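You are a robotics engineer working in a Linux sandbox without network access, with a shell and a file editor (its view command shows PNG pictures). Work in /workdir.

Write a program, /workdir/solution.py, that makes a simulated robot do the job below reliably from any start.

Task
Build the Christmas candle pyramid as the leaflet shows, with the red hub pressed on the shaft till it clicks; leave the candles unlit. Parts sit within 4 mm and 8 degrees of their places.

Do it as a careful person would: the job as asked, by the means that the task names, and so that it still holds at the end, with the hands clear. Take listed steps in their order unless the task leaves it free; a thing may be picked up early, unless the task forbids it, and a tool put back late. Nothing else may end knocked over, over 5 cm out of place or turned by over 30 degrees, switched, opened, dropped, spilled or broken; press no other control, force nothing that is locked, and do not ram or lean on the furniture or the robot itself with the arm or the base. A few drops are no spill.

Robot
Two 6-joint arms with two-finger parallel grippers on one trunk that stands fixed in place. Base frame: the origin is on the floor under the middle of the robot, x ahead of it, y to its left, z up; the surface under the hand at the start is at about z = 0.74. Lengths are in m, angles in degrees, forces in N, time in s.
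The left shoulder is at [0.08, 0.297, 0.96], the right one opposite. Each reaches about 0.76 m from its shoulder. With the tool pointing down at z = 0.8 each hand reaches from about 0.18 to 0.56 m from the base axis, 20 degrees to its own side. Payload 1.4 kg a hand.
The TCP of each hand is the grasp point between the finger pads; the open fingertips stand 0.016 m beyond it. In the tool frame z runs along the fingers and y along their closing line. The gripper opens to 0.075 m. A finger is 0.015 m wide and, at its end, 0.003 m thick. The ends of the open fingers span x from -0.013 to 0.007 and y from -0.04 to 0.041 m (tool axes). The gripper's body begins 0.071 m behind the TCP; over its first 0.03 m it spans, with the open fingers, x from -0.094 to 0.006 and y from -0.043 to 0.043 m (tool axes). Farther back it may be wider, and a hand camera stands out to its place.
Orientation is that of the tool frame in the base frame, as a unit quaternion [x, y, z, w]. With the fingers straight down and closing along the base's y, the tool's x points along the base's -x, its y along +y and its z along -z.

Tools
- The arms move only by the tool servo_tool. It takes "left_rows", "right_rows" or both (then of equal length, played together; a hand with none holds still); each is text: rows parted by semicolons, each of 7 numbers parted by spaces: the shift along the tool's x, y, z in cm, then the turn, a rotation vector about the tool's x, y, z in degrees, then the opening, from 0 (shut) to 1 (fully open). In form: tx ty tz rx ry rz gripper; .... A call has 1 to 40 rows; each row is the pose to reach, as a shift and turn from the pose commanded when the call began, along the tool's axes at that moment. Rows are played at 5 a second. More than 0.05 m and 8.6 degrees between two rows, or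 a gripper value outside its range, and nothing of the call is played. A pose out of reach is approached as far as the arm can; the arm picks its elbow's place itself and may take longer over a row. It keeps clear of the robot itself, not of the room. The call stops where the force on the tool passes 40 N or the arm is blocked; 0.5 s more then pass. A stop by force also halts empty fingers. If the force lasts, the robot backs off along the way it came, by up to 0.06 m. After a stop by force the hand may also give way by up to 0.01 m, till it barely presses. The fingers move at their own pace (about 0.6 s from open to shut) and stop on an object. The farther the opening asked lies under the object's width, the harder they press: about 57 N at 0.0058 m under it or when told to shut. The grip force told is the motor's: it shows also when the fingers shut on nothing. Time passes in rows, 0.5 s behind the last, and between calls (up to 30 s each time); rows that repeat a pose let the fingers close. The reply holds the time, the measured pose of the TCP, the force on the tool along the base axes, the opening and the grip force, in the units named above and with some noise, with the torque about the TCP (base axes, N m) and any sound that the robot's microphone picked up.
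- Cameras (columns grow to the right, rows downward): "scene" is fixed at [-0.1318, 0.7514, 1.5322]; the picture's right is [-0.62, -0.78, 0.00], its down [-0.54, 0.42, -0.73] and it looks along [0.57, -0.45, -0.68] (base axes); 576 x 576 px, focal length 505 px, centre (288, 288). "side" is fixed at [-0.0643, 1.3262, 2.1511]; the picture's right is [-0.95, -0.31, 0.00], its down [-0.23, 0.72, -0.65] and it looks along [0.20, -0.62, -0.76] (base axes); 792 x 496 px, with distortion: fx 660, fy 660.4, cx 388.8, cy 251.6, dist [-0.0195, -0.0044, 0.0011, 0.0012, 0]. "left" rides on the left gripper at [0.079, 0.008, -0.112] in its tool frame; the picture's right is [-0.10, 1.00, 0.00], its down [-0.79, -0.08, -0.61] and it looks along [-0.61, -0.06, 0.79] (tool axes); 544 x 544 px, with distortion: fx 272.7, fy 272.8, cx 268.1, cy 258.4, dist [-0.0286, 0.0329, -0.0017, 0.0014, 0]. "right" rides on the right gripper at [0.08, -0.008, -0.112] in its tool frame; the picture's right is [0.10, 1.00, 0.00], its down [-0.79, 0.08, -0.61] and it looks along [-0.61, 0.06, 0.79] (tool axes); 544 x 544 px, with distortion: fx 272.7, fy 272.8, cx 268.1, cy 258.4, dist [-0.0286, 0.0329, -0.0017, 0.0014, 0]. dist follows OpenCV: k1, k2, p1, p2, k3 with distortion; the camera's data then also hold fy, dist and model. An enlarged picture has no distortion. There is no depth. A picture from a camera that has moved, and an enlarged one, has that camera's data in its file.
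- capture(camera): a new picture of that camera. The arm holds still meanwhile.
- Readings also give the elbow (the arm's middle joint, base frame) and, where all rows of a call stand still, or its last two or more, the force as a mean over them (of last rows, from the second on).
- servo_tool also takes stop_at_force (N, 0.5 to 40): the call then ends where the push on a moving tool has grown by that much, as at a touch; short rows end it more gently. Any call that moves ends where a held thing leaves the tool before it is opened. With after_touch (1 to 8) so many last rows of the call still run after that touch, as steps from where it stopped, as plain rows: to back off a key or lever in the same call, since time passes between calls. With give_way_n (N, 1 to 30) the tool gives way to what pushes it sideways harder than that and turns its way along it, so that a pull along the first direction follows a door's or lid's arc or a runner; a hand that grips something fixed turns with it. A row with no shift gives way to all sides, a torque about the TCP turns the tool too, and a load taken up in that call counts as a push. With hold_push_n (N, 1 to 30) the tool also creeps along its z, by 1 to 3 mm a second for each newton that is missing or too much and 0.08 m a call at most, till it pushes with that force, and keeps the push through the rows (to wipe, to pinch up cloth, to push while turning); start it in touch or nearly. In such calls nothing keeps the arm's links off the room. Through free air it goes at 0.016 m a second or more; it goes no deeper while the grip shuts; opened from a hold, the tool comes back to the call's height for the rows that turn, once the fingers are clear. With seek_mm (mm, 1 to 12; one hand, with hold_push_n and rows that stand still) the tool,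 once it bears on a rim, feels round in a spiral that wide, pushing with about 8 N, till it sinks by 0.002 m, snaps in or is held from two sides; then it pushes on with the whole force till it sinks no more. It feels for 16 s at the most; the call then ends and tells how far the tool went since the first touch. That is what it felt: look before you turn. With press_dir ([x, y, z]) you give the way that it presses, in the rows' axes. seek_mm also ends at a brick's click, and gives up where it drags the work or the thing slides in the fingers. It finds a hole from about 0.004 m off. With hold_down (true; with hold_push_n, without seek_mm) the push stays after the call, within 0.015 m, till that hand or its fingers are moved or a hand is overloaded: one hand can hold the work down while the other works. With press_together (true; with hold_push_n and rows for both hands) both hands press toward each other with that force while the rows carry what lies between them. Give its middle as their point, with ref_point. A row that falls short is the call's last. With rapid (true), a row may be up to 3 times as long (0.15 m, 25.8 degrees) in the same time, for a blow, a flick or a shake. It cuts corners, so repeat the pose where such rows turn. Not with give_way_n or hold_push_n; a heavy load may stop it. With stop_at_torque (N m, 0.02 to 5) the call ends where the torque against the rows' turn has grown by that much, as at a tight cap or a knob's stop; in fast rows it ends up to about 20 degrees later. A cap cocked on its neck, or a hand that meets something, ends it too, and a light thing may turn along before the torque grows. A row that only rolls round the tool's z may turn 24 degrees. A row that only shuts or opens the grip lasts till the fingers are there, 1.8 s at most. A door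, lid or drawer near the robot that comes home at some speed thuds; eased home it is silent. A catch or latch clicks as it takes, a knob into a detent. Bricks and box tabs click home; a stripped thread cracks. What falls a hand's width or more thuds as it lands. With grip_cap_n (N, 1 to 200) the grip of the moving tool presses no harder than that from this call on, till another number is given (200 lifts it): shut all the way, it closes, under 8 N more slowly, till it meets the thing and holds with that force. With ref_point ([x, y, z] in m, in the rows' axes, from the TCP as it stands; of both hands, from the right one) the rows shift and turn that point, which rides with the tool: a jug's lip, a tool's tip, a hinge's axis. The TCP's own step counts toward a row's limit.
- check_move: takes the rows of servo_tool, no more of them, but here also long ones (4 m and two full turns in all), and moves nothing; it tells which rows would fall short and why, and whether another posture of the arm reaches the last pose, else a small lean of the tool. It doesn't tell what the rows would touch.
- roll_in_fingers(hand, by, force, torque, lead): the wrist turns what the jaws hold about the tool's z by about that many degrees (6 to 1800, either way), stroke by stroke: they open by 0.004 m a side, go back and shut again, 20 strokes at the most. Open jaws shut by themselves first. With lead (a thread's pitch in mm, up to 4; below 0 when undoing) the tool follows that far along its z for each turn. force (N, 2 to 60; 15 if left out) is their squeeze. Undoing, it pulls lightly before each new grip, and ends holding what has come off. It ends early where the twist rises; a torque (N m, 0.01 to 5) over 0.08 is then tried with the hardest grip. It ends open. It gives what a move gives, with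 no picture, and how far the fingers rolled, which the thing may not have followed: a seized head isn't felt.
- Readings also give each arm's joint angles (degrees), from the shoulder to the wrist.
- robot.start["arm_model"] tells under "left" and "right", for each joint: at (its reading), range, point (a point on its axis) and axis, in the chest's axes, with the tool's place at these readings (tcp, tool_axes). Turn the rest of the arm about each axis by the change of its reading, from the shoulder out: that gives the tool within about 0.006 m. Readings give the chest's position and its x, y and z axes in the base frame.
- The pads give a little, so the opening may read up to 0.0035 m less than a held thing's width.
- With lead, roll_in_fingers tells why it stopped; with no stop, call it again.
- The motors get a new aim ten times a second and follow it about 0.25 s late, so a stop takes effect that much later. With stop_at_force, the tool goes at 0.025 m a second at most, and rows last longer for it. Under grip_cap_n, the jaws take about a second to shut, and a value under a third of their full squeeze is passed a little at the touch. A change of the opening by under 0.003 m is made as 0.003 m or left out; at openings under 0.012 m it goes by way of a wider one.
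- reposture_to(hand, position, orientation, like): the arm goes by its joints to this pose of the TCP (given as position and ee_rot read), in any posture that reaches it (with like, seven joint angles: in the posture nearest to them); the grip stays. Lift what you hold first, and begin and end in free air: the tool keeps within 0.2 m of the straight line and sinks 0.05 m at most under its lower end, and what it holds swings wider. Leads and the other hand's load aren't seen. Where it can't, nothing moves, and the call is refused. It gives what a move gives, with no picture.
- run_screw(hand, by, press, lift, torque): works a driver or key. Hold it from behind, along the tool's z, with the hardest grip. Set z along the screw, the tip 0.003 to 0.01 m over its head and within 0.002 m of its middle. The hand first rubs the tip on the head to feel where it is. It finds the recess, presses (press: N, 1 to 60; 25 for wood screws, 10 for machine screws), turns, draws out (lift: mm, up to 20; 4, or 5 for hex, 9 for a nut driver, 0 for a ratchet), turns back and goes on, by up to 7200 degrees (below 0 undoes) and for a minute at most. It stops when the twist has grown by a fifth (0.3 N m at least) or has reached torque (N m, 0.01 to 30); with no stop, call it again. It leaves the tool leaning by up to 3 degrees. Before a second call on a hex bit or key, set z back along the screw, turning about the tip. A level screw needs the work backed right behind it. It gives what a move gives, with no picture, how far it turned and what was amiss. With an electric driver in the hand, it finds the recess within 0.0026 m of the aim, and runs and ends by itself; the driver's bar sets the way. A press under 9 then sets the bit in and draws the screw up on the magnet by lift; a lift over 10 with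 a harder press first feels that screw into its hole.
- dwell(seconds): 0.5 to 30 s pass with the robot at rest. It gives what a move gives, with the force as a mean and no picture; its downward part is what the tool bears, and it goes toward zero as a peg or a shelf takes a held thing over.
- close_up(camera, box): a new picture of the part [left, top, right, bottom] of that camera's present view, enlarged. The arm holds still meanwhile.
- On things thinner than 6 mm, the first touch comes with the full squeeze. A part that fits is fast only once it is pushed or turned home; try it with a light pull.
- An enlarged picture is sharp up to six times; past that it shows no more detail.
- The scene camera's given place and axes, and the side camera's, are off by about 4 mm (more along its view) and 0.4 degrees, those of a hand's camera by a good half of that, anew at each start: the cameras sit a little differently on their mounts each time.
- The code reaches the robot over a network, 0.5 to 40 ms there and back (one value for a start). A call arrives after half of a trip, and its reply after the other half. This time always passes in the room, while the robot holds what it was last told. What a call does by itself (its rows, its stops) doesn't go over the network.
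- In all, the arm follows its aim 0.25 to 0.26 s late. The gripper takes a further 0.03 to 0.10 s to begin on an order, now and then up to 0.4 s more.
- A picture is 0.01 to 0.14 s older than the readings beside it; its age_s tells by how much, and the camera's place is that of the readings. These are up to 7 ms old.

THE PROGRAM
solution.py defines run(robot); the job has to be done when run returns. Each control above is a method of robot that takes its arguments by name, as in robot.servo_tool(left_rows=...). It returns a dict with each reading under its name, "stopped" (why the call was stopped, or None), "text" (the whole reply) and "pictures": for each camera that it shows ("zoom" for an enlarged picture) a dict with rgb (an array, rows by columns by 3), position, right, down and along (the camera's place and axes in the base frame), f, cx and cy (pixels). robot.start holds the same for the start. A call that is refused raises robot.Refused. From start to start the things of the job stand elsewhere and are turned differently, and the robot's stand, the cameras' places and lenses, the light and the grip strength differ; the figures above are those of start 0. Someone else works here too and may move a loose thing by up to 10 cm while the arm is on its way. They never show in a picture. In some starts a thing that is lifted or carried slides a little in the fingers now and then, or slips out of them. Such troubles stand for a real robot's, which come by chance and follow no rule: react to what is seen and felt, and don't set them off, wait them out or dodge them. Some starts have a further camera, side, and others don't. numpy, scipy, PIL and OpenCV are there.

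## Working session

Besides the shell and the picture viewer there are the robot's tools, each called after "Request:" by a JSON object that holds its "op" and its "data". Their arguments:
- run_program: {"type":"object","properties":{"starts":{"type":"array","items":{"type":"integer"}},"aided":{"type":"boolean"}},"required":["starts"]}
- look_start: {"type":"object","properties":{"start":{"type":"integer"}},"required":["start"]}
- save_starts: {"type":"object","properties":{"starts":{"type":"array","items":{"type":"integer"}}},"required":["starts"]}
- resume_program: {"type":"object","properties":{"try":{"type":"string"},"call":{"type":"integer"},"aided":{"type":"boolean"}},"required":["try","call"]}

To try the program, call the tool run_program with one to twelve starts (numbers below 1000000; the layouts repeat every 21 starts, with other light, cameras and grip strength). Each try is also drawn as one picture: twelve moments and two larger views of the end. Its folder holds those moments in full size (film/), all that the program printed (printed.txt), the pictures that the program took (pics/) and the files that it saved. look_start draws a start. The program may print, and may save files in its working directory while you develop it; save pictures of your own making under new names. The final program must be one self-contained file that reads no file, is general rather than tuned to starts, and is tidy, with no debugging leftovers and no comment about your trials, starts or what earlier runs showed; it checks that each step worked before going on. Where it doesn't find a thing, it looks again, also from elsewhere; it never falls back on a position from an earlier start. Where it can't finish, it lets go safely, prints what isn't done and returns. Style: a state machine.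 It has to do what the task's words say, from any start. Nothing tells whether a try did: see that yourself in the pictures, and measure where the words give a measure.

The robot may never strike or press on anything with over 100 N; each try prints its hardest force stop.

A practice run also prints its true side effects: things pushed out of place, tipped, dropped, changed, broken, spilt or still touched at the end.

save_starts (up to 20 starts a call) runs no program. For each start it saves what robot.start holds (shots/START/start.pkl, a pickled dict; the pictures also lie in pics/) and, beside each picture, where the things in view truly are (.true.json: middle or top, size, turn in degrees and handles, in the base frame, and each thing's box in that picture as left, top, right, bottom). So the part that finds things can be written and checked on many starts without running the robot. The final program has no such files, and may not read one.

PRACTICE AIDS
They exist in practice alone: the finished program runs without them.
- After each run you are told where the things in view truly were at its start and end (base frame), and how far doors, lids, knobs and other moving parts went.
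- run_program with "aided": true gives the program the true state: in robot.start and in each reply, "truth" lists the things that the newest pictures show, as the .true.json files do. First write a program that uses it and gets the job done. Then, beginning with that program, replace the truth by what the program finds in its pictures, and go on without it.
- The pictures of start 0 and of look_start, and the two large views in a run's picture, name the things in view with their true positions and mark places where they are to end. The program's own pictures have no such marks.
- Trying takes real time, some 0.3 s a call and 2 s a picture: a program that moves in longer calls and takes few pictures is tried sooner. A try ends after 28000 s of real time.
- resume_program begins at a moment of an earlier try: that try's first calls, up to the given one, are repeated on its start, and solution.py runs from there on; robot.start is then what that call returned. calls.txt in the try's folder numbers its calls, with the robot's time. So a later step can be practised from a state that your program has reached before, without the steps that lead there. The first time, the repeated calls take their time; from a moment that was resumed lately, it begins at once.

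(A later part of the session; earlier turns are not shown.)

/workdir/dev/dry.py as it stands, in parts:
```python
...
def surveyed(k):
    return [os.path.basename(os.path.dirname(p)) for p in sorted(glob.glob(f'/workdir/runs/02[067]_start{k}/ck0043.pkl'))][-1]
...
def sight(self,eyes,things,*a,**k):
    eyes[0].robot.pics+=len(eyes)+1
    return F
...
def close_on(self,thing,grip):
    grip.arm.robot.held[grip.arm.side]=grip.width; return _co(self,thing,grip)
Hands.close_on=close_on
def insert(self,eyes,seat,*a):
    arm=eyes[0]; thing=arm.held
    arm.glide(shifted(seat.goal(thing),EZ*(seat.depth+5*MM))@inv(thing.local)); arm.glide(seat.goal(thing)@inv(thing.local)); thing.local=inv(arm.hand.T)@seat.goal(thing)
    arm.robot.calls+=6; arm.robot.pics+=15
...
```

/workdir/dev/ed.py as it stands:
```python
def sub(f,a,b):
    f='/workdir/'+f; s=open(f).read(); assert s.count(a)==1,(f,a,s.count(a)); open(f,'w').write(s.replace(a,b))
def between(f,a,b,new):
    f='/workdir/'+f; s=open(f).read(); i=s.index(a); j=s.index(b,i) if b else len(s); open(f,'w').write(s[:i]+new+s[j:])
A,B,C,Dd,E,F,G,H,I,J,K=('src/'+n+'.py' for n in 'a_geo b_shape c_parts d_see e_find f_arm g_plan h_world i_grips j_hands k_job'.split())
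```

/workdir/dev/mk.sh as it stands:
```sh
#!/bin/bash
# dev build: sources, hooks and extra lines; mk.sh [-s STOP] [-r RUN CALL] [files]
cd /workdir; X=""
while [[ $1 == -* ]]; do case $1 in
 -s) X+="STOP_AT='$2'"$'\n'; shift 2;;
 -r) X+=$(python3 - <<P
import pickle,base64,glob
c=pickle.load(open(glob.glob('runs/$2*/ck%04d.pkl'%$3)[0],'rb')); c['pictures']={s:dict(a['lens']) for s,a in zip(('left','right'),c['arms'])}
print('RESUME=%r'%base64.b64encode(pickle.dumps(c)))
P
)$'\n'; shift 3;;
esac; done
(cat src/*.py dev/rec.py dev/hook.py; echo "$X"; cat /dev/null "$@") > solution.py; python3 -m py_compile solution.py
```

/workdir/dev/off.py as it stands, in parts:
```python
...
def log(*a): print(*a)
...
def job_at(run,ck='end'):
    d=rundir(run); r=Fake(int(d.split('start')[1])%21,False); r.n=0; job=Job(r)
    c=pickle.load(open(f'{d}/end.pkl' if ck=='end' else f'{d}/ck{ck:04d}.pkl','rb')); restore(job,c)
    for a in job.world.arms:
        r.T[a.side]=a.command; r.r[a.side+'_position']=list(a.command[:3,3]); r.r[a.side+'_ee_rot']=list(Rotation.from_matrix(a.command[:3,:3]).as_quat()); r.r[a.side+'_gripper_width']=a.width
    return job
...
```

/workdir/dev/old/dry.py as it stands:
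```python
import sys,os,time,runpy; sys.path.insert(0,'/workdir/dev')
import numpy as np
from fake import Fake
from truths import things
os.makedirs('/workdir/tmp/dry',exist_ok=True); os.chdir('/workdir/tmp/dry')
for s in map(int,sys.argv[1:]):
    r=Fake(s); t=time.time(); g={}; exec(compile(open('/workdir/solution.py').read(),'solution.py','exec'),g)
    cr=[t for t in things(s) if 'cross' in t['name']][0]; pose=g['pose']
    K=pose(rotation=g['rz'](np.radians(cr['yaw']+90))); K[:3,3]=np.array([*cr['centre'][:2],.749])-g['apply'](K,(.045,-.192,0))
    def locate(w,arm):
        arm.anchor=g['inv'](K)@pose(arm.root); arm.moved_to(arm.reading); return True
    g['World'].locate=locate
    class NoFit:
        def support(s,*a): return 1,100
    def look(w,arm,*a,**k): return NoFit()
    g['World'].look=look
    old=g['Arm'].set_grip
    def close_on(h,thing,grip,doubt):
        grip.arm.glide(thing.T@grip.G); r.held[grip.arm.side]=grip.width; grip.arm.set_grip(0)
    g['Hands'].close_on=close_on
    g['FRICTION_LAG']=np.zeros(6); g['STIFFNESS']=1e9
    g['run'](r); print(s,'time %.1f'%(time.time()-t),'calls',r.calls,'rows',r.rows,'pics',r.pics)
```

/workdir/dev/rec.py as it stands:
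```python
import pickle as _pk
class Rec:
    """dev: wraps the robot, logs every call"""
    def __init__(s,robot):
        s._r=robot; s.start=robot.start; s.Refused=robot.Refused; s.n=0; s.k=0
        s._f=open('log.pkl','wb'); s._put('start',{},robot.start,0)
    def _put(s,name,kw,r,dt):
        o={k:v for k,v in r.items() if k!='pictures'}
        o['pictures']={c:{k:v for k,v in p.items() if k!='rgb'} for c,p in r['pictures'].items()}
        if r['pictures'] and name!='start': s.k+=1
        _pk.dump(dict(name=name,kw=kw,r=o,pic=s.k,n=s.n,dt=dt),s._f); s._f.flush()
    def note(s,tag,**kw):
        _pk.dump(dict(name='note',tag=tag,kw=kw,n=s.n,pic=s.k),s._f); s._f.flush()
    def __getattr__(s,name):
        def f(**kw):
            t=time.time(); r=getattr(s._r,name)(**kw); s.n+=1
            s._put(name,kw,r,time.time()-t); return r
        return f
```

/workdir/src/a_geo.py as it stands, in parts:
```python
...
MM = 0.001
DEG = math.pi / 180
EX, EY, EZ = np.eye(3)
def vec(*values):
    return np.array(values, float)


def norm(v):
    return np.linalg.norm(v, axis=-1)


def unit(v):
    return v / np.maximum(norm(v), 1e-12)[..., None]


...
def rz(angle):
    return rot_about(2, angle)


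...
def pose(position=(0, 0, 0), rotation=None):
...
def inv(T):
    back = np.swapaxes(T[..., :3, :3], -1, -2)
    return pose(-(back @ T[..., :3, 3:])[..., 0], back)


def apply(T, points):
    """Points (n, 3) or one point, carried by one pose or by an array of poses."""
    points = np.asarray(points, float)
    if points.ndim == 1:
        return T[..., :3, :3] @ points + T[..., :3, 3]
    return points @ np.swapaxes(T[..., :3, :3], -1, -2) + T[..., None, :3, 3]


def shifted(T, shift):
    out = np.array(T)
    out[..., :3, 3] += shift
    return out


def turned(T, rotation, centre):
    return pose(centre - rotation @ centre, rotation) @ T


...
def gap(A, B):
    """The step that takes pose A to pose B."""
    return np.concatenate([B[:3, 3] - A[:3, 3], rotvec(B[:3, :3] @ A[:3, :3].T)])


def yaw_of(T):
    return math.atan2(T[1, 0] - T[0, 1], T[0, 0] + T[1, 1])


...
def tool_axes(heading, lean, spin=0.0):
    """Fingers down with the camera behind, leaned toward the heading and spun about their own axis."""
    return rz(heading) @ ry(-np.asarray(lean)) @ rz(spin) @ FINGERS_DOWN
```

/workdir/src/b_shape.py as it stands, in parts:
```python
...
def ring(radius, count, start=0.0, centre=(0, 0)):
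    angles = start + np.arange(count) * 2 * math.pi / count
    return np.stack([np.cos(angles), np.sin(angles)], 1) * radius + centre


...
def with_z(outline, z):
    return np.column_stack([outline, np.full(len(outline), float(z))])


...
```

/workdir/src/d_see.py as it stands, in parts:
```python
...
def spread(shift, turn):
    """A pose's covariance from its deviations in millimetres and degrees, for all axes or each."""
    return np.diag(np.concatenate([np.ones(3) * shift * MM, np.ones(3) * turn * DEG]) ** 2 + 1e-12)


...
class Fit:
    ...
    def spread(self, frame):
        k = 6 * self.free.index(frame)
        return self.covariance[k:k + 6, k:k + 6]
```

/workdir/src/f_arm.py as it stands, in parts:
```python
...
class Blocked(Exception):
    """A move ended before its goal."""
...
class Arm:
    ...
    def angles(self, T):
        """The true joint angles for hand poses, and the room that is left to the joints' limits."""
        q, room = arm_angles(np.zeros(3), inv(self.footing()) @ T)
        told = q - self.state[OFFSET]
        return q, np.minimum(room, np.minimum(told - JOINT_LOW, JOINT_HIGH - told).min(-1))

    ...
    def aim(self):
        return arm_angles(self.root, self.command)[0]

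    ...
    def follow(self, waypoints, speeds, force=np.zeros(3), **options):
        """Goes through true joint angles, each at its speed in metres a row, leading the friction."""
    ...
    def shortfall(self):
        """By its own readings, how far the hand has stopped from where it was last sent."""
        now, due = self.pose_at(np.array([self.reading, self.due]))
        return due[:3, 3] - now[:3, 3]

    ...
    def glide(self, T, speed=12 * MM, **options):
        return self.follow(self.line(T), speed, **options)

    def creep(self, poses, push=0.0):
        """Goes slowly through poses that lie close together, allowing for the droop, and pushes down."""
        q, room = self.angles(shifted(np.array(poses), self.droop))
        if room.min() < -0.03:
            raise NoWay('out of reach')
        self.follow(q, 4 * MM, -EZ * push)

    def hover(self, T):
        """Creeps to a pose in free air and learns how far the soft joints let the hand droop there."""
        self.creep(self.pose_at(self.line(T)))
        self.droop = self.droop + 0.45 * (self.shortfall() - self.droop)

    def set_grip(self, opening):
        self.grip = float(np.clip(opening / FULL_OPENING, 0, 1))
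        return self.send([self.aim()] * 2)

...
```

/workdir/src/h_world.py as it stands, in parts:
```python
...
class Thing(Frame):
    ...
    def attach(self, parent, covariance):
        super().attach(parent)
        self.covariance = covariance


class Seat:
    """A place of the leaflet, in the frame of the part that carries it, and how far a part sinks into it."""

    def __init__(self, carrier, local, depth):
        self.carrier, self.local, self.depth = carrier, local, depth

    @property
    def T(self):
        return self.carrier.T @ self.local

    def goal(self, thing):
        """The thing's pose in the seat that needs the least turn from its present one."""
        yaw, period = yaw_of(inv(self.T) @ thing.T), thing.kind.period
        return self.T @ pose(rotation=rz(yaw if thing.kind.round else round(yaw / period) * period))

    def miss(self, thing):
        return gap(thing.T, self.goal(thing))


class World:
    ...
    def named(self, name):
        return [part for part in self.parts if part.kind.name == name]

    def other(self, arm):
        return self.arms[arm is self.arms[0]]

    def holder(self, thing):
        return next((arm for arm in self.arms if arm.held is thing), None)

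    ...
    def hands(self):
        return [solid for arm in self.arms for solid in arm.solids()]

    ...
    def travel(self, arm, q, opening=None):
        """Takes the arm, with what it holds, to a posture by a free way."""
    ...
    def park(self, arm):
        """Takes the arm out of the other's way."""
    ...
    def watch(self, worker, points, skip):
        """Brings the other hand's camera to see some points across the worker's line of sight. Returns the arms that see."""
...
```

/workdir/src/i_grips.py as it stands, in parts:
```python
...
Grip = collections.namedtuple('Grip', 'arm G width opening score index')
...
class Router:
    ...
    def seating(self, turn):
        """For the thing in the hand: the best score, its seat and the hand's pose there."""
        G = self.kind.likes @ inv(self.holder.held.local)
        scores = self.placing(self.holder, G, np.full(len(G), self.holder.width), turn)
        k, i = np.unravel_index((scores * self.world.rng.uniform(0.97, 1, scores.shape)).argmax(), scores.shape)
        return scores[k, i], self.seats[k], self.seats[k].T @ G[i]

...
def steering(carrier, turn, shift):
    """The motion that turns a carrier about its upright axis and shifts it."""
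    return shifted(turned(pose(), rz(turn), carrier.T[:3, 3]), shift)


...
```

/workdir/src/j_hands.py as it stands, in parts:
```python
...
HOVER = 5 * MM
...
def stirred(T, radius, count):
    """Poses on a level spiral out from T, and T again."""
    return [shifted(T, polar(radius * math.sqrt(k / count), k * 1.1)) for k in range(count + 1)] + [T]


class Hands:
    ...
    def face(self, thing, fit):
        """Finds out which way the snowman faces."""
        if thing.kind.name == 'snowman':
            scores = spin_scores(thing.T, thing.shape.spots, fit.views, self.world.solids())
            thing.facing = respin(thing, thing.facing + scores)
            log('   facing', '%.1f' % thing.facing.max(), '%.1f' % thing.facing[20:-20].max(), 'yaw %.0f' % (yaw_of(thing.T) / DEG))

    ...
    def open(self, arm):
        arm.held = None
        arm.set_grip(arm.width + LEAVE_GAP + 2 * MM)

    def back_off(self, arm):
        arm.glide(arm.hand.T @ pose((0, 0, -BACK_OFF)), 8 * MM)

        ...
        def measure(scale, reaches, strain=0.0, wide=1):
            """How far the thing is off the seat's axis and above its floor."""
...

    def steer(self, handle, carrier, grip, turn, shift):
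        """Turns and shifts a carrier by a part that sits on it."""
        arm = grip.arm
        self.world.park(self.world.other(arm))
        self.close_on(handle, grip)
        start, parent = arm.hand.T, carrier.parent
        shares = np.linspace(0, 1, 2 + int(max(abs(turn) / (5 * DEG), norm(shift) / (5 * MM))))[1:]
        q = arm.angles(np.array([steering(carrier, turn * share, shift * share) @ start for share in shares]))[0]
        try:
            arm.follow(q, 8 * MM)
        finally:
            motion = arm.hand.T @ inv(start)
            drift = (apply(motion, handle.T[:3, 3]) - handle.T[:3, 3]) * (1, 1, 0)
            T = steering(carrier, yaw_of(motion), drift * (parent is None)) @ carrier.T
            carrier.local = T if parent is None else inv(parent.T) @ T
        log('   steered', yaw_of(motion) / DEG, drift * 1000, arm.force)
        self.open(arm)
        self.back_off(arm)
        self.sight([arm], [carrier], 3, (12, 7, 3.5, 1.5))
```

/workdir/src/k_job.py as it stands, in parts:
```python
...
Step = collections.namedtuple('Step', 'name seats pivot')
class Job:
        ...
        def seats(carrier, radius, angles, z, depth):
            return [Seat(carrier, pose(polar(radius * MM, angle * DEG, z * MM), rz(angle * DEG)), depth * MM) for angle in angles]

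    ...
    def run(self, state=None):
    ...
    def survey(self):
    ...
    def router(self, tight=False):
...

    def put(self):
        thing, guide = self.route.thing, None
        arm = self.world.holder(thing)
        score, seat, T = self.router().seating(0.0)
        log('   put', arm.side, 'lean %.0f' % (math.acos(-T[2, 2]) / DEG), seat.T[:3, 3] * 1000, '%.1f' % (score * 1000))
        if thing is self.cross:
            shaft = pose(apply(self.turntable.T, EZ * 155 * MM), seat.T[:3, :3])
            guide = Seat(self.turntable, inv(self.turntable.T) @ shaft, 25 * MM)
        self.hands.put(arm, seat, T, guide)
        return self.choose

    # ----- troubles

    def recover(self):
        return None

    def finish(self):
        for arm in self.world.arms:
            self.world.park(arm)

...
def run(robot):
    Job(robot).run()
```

```bash
cd /workdir/dev && export OMP_NUM_THREADS=1 OPENBLAS_NUM_THREADS=1 && python3 - <<'E'
from ed import *
between(J,"    def insert(self","    def steer(",'''    def measure(self, eyes, seat, scale, reaches, strain=0.0, wide=1):
        """How far the held thing is off a seat's axis and above its floor."""
        arm, thing = eyes[0], eyes[0].held
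        spot = (seat.T[:3, 3] + EZ * seat.depth + thing.middle) / 2, max(50 * MM, 0.85 * thing.shape.radius)
        arm.strain = strain
        try:
            self.sight(eyes, [thing, seat.carrier], scale, reaches, spot, wide)
        finally:
            arm.strain = 0.0
        miss = seat.miss(thing)
        log('   at', (miss[:3] + EZ * seat.depth) * 1000, miss[3:] / DEG, 'short', arm.shortfall() * 1000, arm.force)
        return norm(miss[:2]), -miss[2]

    def insert(self, eyes, seat):
        """Lines the held thing up over a seat, feels for the hole and lowers the thing into it."""
        arm, thing = eyes[0], eyes[0].held

        def over(height):
            return shifted(seat.goal(thing), EZ * height) @ inv(thing.local)

        for attempt in range(8):
            for _ in range(3):
                arm.hover(over(seat.depth + HOVER))
                if self.measure(eyes, seat, 0.5, (4, 2, 1))[0] < 2.2 * MM:
                    break
            arm.creep([over(seat.depth + MM)] + stirred(over(seat.depth - 3.5 * MM), min(1.5 + attempt / 2, 3) * MM, 6 + 2 * attempt))
            aside, height = self.measure(eyes, seat, 0.6, (4, 2, 1), 0.3)
            stalls = 0
            while height > seat.slack and stalls < 3:
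                if height > seat.depth - 1.5 * MM and (aside > 1.1 * MM or stalls):
                    break
                before, push = height, 2 * stalls + 1.5 * (seat.slack < 2 * MM)
                arm.creep(stirred(over(max(height - (4 if stalls else 9) * MM, 0)), MM, 5), push)
                aside, height = self.measure(eyes, seat, 0.7, (5, 2.5, 1.2), push / 6)
                stalls += height > before - 1.5 * MM
            if height <= seat.slack:
                return
            arm.creep([shifted(arm.hand.T, EZ * (seat.depth + 2 * HOVER - height))])
        raise Blocked('it does not go in')

    def put(self, arm, seats, T):
        """Brings the held thing through some guides into the last of the seats, where the hand's pose will be T."""
        world, thing, seat = self.world, arm.held, seats[-1]
        world.park(world.other(arm))
        mouth = seats[0].T[:3, 3] + EZ * seats[0].depth
        world.travel(arm, arm.angles(shifted(T, mouth + EZ * 15 * MM - seat.T[:3, 3]))[0])
        eyes = world.watch(arm, mouth + np.vstack([with_z(ring(12 * MM, 4), z * MM) for z in (2, 20)]), [thing])
        log('   eyes', len(eyes), [unit(mouth - eye.camera.T[:3, 3]) for eye in eyes], norm(mouth - eyes[-1].camera.T[:3, 3]))
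        self.measure(eyes, seats[0], 2, (8, 4, 2, 1.2), wide=2)
        for stage in seats:
            self.insert(eyes, stage)
        self.home(eyes, seat)  # dev
        arm.creep([arm.hand.T])
        thing.attach(seat.carrier, spread(0.8, 1.5))
        thing.seat = seat
        self.open(arm)
        self.back_off(arm)
        self.face(thing, self.sight(eyes, [thing], 1.5, (5, 2.5, 1.2)))
        off = seat.miss(thing)
        log('   final', off[:3] * 1000, off[3:] / DEG, 'at', thing.local[:3, 3] * 1000)

    def home(self, eyes, seat):  # dev
        pass  # dev

''')
sub(H,'''and how far a part sinks into it."""

    def __init__(self, carrier, local, depth):
        self.carrier, self.local, self.depth = carrier, local, depth
''','''how far a part sinks into it,
    and how much of that it may be short when it is let go."""

    def __init__(self, carrier, local, depth, slack=1.5 * MM):
        self.carrier, self.local, self.depth, self.slack = carrier, local, depth, slack
''')
between(K,"    def put(self):","    # ----- troubles",'''    def put(self):
        thing, guides = self.route.thing, []
        arm = self.world.holder(thing)
        score, seat, T = self.router().seating(0.0)
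        log('   put', arm.side, 'lean %.0f' % (math.acos(-T[2, 2]) / DEG), seat.T[:3, 3] * 1000, '%.1f' % (score * 1000))
        if thing is self.cross:
            shaft = inv(self.turntable.T) @ pose(self.turntable.T[:3, 3], seat.T[:3, :3])
            guides = [Seat(self.turntable, pose(EZ * z * MM, shaft[:3, :3]), 8 * MM, 5.5 * MM) for z in (172, 156)]
        self.hands.put(arm, guides + [seat], T)
        return self.choose

''')
sub(F,"        self.follow(q, 4 * MM, -EZ * push)","        return self.follow(q, 4 * MM, -EZ * push)")
E
cat > expH.py <<'E'
# ---- experiments: base turning, hub press, paddles
def home(self,eyes,seat):
    arm=eyes[0]; thing=arm.held
    if thing.kind.name!='hub': return
    aside,h=self.measure(eyes,seat,.5,(4,2,1))
    for push in (2,5,9,13,17,21,25,29):
        T=shifted(seat.goal(thing),EZ*max(h-2*MM,0))@inv(thing.local)
        r=arm.creep([T],push)
        log('   push',push,{k:v for k,v in r.items() if k not in('text','pictures') and not k.startswith(('left_','right_','chest','head'))},'defl',(arm.aim()-arm.reading)/DEG,'force',arm.force)
        aside,h=self.measure(eyes,seat,1,(8,4,2,1),push/5)
        log('      shaft',seat.carrier.T[:3,2]/DEG,'base',seat.carrier.parent.T[:3,3]*1000,'in hand',thing.local[:3,3]*1000,thing.local[:3,2])
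        if 'click' in r['text']: log(r['text']); break
    arm.creep([seat.goal(thing)@inv(thing.local)],0)
    self.measure(eyes,seat,1,(8,4,2,1))
Hands.home=home
def base_look(job,eyes,tag):
    job.hands.sight(eyes,[job.base],4,(14,7,3.5,1.5)); log('   BASE',tag,job.base.T[:3,3]*1000,yaw_of(job.base.T)/DEG,'hand',eyes[0].hand.T[:3,3]*1000,eyes[0].width*1000,eyes[0].force)
def exp_hole(job):
    w=job.world; H=job.hands; arm=w.arms[0]; base=job.base; w.park(w.arms[1])
    R=tool_axes(0,21*DEG); op=22*MM
    G=pose(vec(0,85,18)*MM-R@vec(.7,-op/2/MM-1.6,9.5)*MM,R)
    w.travel(arm,arm.angles(shifted(base.T@G,EZ*.03))[0],op)
    eyes=w.watch(arm,apply(base.T,vec((0,85,20),(0,105,20),(-10,85,20))*MM),[])
    spot=(apply(base.T,vec(0,90,20)*MM),.04)
    H.sight(eyes,[base],2,(8,4,2,1),spot)
    for _ in range(2):
        arm.hover(shifted(base.T@G,EZ*.009)); H.sight(eyes,[base],.5,(4,2,1),spot); log('   miss',gap(arm.hand.T,base.T@G)[:3]*1000)
    arm.creep(stirred(base.T@G,1.5*MM,6),2); H.sight(eyes,[base],.5,(4,2,1),spot); log('   miss',gap(arm.hand.T,base.T@G)[:3]*1000,arm.force)
    arm.set_grip(0); H.sight(eyes,[base],1,(4,2,1),spot); log('   miss',gap(arm.hand.T,base.T@G)[:3]*1000,arm.force,'width',arm.width)
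    w.park(w.arms[1]); G=inv(base.T)@arm.hand.T
    for k in range(3):
        B=base.T; Ts=[steering(base,a*DEG,np.zeros(3))@arm.hand.T for a in (5,10,15,20)]
        arm.creep(Ts,1.5); base.local=steering(base,yaw_of(arm.hand.T@inv(G)@inv(B)),np.zeros(3))@B
        base_look(job,[arm],'turned'); log('   slip',gap(G,inv(base.T)@arm.hand.T)/np.r_[[MM]*3,[DEG]*3])
    arm.set_grip(op); arm.glide(shifted(arm.hand.T,EZ*.04)); base_look(job,[arm],'end')
def exp_drag(job):
    w=job.world; H=job.hands; base=job.base
    job.steps=[Step('candle',job.steps[5].seats[1:2],None)]
    state=job.choose
    while state!=job.finish: state=state()
    c=[t for t in w.named('candle') if t.seat][0]; arm=w.arms[0]; w.park(w.arms[1])
    G=pose(vec(0,0,24)*MM-tool_axes(0,24*DEG)@vec(-3,0,6)*MM,tool_axes(0,24*DEG)); G=inv(c.T)@pose(c.T[:3,3])@G
    H.close_on(c,Grip(arm,G,.014,.03,1,0)); base_look(job,[arm],'start')
    for sx in (-1,-1,1,1,1,-1):
        B=base.T; u=unit((c.T[:3,3]-B[:3,3])*(1,1,0)); C=B[:3,3]-u*.09
        arm.creep([turned(arm.hand.T,rz(-sx*a*DEG),C) for a in (2,4,6)]); base.local=turned(B,rz(-sx*6*DEG),C)
        base_look(job,[arm],'drag'); g=gap(B,base.T); log('   c=%.0f'%(g[:3]@np.cross(EZ,u)/g[5]*1000),'turn %.1f'%(g[5]/DEG),'radial %.1f'%(g[:3]@u*1000))
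    H.open(arm); H.back_off(arm); H.sight([arm],[c],2,(8,4,2,1)); log('   candle',c.seat.miss(c)/np.r_[[MM]*3,[DEG]*3])
_run=Job.run
def run2(job,state=None):
    log(__import__('os').getcwd())
    job.survey(); x,y=inv(job.world.arms[0].stand)[:2,3]*-1000; log('kit',x,y)
    if 95<abs(y)<140 or abs(y)>140 and abs(y)<185 and abs(x)>550: return exp_hole(job)
    if 140<abs(y)<185: return exp_drag(job)
    job.steps=[s for s in job.steps if s.name not in('snowman','tree','candle')]; job.steps[-2].seats[0].slack=9*MM
    _run(job,job.choose)
Job.run=run2
E
grep -n "def insert" -A4 dry.py; cat > t1.py <<'E'
from dry import *
exec(open('expH.py').read()); log=print
for L in (15,12):
    job=job_at(surveyed(L),43); job.survey=lambda:None; job.run()
E
python3 t1.py | cut -c1-150 | tail -30; cd ..; dev/mk.sh dev/expH.py
```

```text
20:def insert(self,eyes,seat,*a):
21-    arm=eyes[0]; thing=arm.held
22-    arm.glide(shifted(seat.goal(thing),EZ*(seat.depth+5*MM))@inv(thing.local)); arm.glide(seat.goal(thing)@inv(thing.local)); thing.local=inv(arm.hand.T)@seat.goal(thing)
23-    arm.robot.calls+=6; arm.robot.pics+=15
24-Hands.insert=insert
/workdir/dev
kit -527.9187174176698 -114.61024051293646
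   miss [-0.05 -0.   -9.03]
   miss [-0.04 -0.   -9.03]
   miss [ 4.71 -1.22  4.79] [ 0.31  0.3  -0.7 ]
   miss [ 4.71 -1.22  4.79] [ 0.31  0.3  -0.7 ] width 0
   BASE turned [-0.17  0.1   0.  ] 19.90732063234132 hand [-44.01  91.06  19.31] 0 [ 0.31  0.3  -0.7 ]
   slip [-2.79  1.64 -3.03  0.35  0.63 -0.  ]
   BASE turned [-0.17  0.1   0.  ] 39.89791691166392 hand [-75.01  71.13  16.74] 0 [ 0.31  0.3  -0.7 ]
   slip [-4.4   3.69 -5.6   0.79  1.01  0.  ]
   BASE turned [-0.17  0.1   0.  ] 59.90471227678356 hand [-96.64  41.74  14.4 ] 0 [ 0.31  0.3  -0.7 ]
   slip [-4.89  5.53 -7.93  1.18  1.15 -0.  ]
   BASE end [-0.17  0.1   0.  ] 59.90471227678356 hand [-96.6   41.69  54.42] 21.9975 [ 0.31  0.3  -0.7 ]
/workdir/dev
kit -512.543108509908 -165.88792379264723
   BASE start [-0.07 -0.11 -0.  ] -0.09601938740843022 hand [-5.18 84.91 34.2 ] 14.0 [-0.   0.2  0.5]
   BASE drag [-9.48 -0.59  0.  ] 5.90398061259157 hand [-23.48  83.43  34.16] 14.0 [-0.   0.2  0.5]
   c=90 turn 6.0 radial -0.5
   BASE drag [-18.79  -2.05   0.  ] 11.903980612591571 hand [-41.54  80.05  34.12] 14.0 [-0.   0.2  0.5]
   c=90 turn 6.0 radial -0.5
   BASE drag [-9.48 -0.59  0.  ] 5.903980612591569 hand [-23.56  83.45  34.08] 14.0 [-0.   0.2  0.5]
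   c=90 turn -6.0 radial -0.5
   BASE drag [-0.07 -0.11  0.  ] -0.09601938740843105 hand [-5.33 84.94 34.04] 14.0 [-0.   0.2  0.5]
   c=90 turn -6.0 radial -0.5
   BASE drag [ 9.33 -0.61  0.  ] -6.096019387408431 hand [12.96 84.52 34.  ] 14.0 [-0.   0.2  0.5]
   c=90 turn -6.0 radial -0.5
   BASE drag [-0.07 -0.11  0.  ] -0.09601938740843077 hand [-5.4  84.95 33.96] 14.0 [-0.   0.2  0.5]
   c=90 turn 6.0 radial -0.5
   candle [ 0.03 -0.01  0.03 -0.   -0.01 -0.  ]
```

```bash
cd /workdir && ls && ls dev src runs | head -150 && wc -l src/* && cat dev/mk.sh && cat dev/expH.py
```

```text
__pycache__
dev
pics
runs
shots
solution.py
src
start0
tmp
dev:
all.sh
base.py
cq.py
cq2.py
d.sh
dims.py
dry.py
ed.py
expG.py
expH.py
fake.py
hook.py
jq.py
lk.py
logs.py
mk.sh
mm.py
mont.py
o1.py
off.py
old
ortho.py
proj.py
rec.py
replay.py
t1.py
truths.py
why.py
world.py
zoom.py

runs:
003_start5
004_start9
005_start9
006_start15
006_start37
007_start19
008_start18
008_start9
009_start13
009_start17
009_start37
009_start6
010_start20
010_start6
011_start6
012_start6
013_start19
014_start19
015_start6
016_start6
017_start0
017_start1
017_start10
017_start11
017_start13
017_start15
017_start16
017_start19
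017_start20
017_start7
018_start10
018_start20
019_start10
019_start20
020_start0
020_start6
021_start6
022_start6
023_start6
024_start6
025_start6
026_start1
026_start10
026_start11
026_start2
026_start3
026_start4
026_start5
026_start7
026_start8
026_start9
027_start12
027_start13
027_start14
027_start15
027_start16
027_start17
027_start18
027_start19
027_start20
027_start8
028_start12
028_start9

src:
a_geo.py
b_shape.py
c_parts.py
d_see.py
e_find.py
f_arm.py
g_plan.py
h_world.py
i_grips.py
j_hands.py
k_job.py
   188 src/a_geo.py
   213 src/b_shape.py
   138 src/c_parts.py
   308 src/d_see.py
   251 src/e_find.py
   228 src/f_arm.py
   138 src/g_plan.py
   289 src/h_world.py
   222 src/i_grips.py
   202 src/j_hands.py
   162 src/k_job.py
  2339 total
#!/bin/bash
# dev build: sources, hooks and extra lines; mk.sh [-s STOP] [-r RUN CALL] [files]
cd /workdir; X=""
while [[ $1 == -* ]]; do case $1 in
 -s) X+="STOP_AT='$2'"$'\n'; shift 2;;
 -r) X+=$(python3 - <<P
import pickle,base64,glob
c=pickle.load(open(glob.glob('runs/$2*/ck%04d.pkl'%$3)[0],'rb')); c['pictures']={s:dict(a['lens']) for s,a in zip(('left','right'),c['arms'])}
print('RESUME=%r'%base64.b64encode(pickle.dumps(c)))
P
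)$'\n'; shift 3;;
esac; done
(cat src/*.py dev/rec.py dev/hook.py; echo "$X"; cat /dev/null "$@") > solution.py; python3 -m py_compile solution.py
# ---- experiments: base turning, hub press, paddles
def home(self,eyes,seat):
    arm=eyes[0]; thing=arm.held
    if thing.kind.name!='hub': return
    aside,h=self.measure(eyes,seat,.5,(4,2,1))
    for push in (2,5,9,13,17,21,25,29):
        T=shifted(seat.goal(thing),EZ*max(h-2*MM,0))@inv(thing.local)
        r=arm.creep([T],push)
        log('   push',push,{k:v for k,v in r.items() if k not in('text','pictures') and not k.startswith(('left_','right_','chest','head'))},'defl',(arm.aim()-arm.reading)/DEG,'force',arm.force)
        aside,h=self.measure(eyes,seat,1,(8,4,2,1),push/5)
        log('      shaft',seat.carrier.T[:3,2]/DEG,'base',seat.carrier.parent.T[:3,3]*1000,'in hand',thing.local[:3,3]*1000,thing.local[:3,2])
        if 'click' in r['text']: log(r['text']); break
    arm.creep([seat.goal(thing)@inv(thing.local)],0)
    self.measure(eyes,seat,1,(8,4,2,1))
Hands.home=home
def base_look(job,eyes,tag):
    job.hands.sight(eyes,[job.base],4,(14,7,3.5,1.5)); log('   BASE',tag,job.base.T[:3,3]*1000,yaw_of(job.base.T)/DEG,'hand',eyes[0].hand.T[:3,3]*1000,eyes[0].width*1000,eyes[0].force)
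def exp_hole(job):
    w=job.world; H=job.hands; arm=w.arms[0]; base=job.base; w.park(w.arms[1])
    R=tool_axes(0,21*DEG); op=22*MM
    G=pose(vec(0,85,18)*MM-R@vec(.7,-op/2/MM-1.6,9.5)*MM,R)
    w.travel(arm,arm.angles(shifted(base.T@G,EZ*.03))[0],op)
    eyes=w.watch(arm,apply(base.T,vec((0,85,20),(0,105,20),(-10,85,20))*MM),[])
    spot=(apply(base.T,vec(0,90,20)*MM),.04)
    H.sight(eyes,[base],2,(8,4,2,1),spot)
    for _ in range(2):
        arm.hover(shifted(base.T@G,EZ*.009)); H.sight(eyes,[base],.5,(4,2,1),spot); log('   miss',gap(arm.hand.T,base.T@G)[:3]*1000)
    arm.creep(stirred(base.T@G,1.5*MM,6),2); H.sight(eyes,[base],.5,(4,2,1),spot); log('   miss',gap(arm.hand.T,base.T@G)[:3]*1000,arm.force)
    arm.set_grip(0); H.sight(eyes,[base],1,(4,2,1),spot); log('   miss',gap(arm.hand.T,base.T@G)[:3]*1000,arm.force,'width',arm.width)
    w.park(w.arms[1]); G=inv(base.T)@arm.hand.T
    for k in range(3):
        B=base.T; Ts=[steering(base,a*DEG,np.zeros(3))@arm.hand.T for a in (5,10,15,20)]
        arm.creep(Ts,1.5); base.local=steering(base,yaw_of(arm.hand.T@inv(G)@inv(B)),np.zeros(3))@B
        base_look(job,[arm],'turned'); log('   slip',gap(G,inv(base.T)@arm.hand.T)/np.r_[[MM]*3,[DEG]*3])
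    arm.set_grip(op); arm.glide(shifted(arm.hand.T,EZ*.04)); base_look(job,[arm],'end')
def exp_drag(job):
    w=job.world; H=job.hands; base=job.base
    job.steps=[Step('candle',job.steps[5].seats[1:2],None)]
    state=job.choose
    while state!=job.finish: state=state()
    c=[t for t in w.named('candle') if t.seat][0]; arm=w.arms[0]; w.park(w.arms[1])
    G=pose(vec(0,0,24)*MM-tool_axes(0,24*DEG)@vec(-3,0,6)*MM,tool_axes(0,24*DEG)); G=inv(c.T)@pose(c.T[:3,3])@G
    H.close_on(c,Grip(arm,G,.014,.03,1,0)); base_look(job,[arm],'start')
    for sx in (-1,-1,1,1,1,-1):
        B=base.T; u=unit((c.T[:3,3]-B[:3,3])*(1,1,0)); C=B[:3,3]-u*.09
        arm.creep([turned(arm.hand.T,rz(-sx*a*DEG),C) for a in (2,4,6)]); base.local=turned(B,rz(-sx*6*DEG),C)
        base_look(job,[arm],'drag'); g=gap(B,base.T); log('   c=%.0f'%(g[:3]@np.cross(EZ,u)/g[5]*1000),'turn %.1f'%(g[5]/DEG),'radial %.1f'%(g[:3]@u*1000))
    H.open(arm); H.back_off(arm); H.sight([arm],[c],2,(8,4,2,1)); log('   candle',c.seat.miss(c)/np.r_[[MM]*3,[DEG]*3])
_run=Job.run
def run2(job,state=None):
    log(__import__('os').getcwd())
    job.survey(); x,y=inv(job.world.arms[0].stand)[:2,3]*-1000; log('kit',x,y)
    if 95<abs(y)<140 or abs(y)>140 and abs(y)<185 and abs(x)>550: return exp_hole(job)
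    if 140<abs(y)<185: return exp_drag(job)
    job.steps=[s for s in job.steps if s.name not in('snowman','tree','candle')]; job.steps[-2].seats[0].slack=9*MM
    _run(job,job.choose)
Job.run=run2
```

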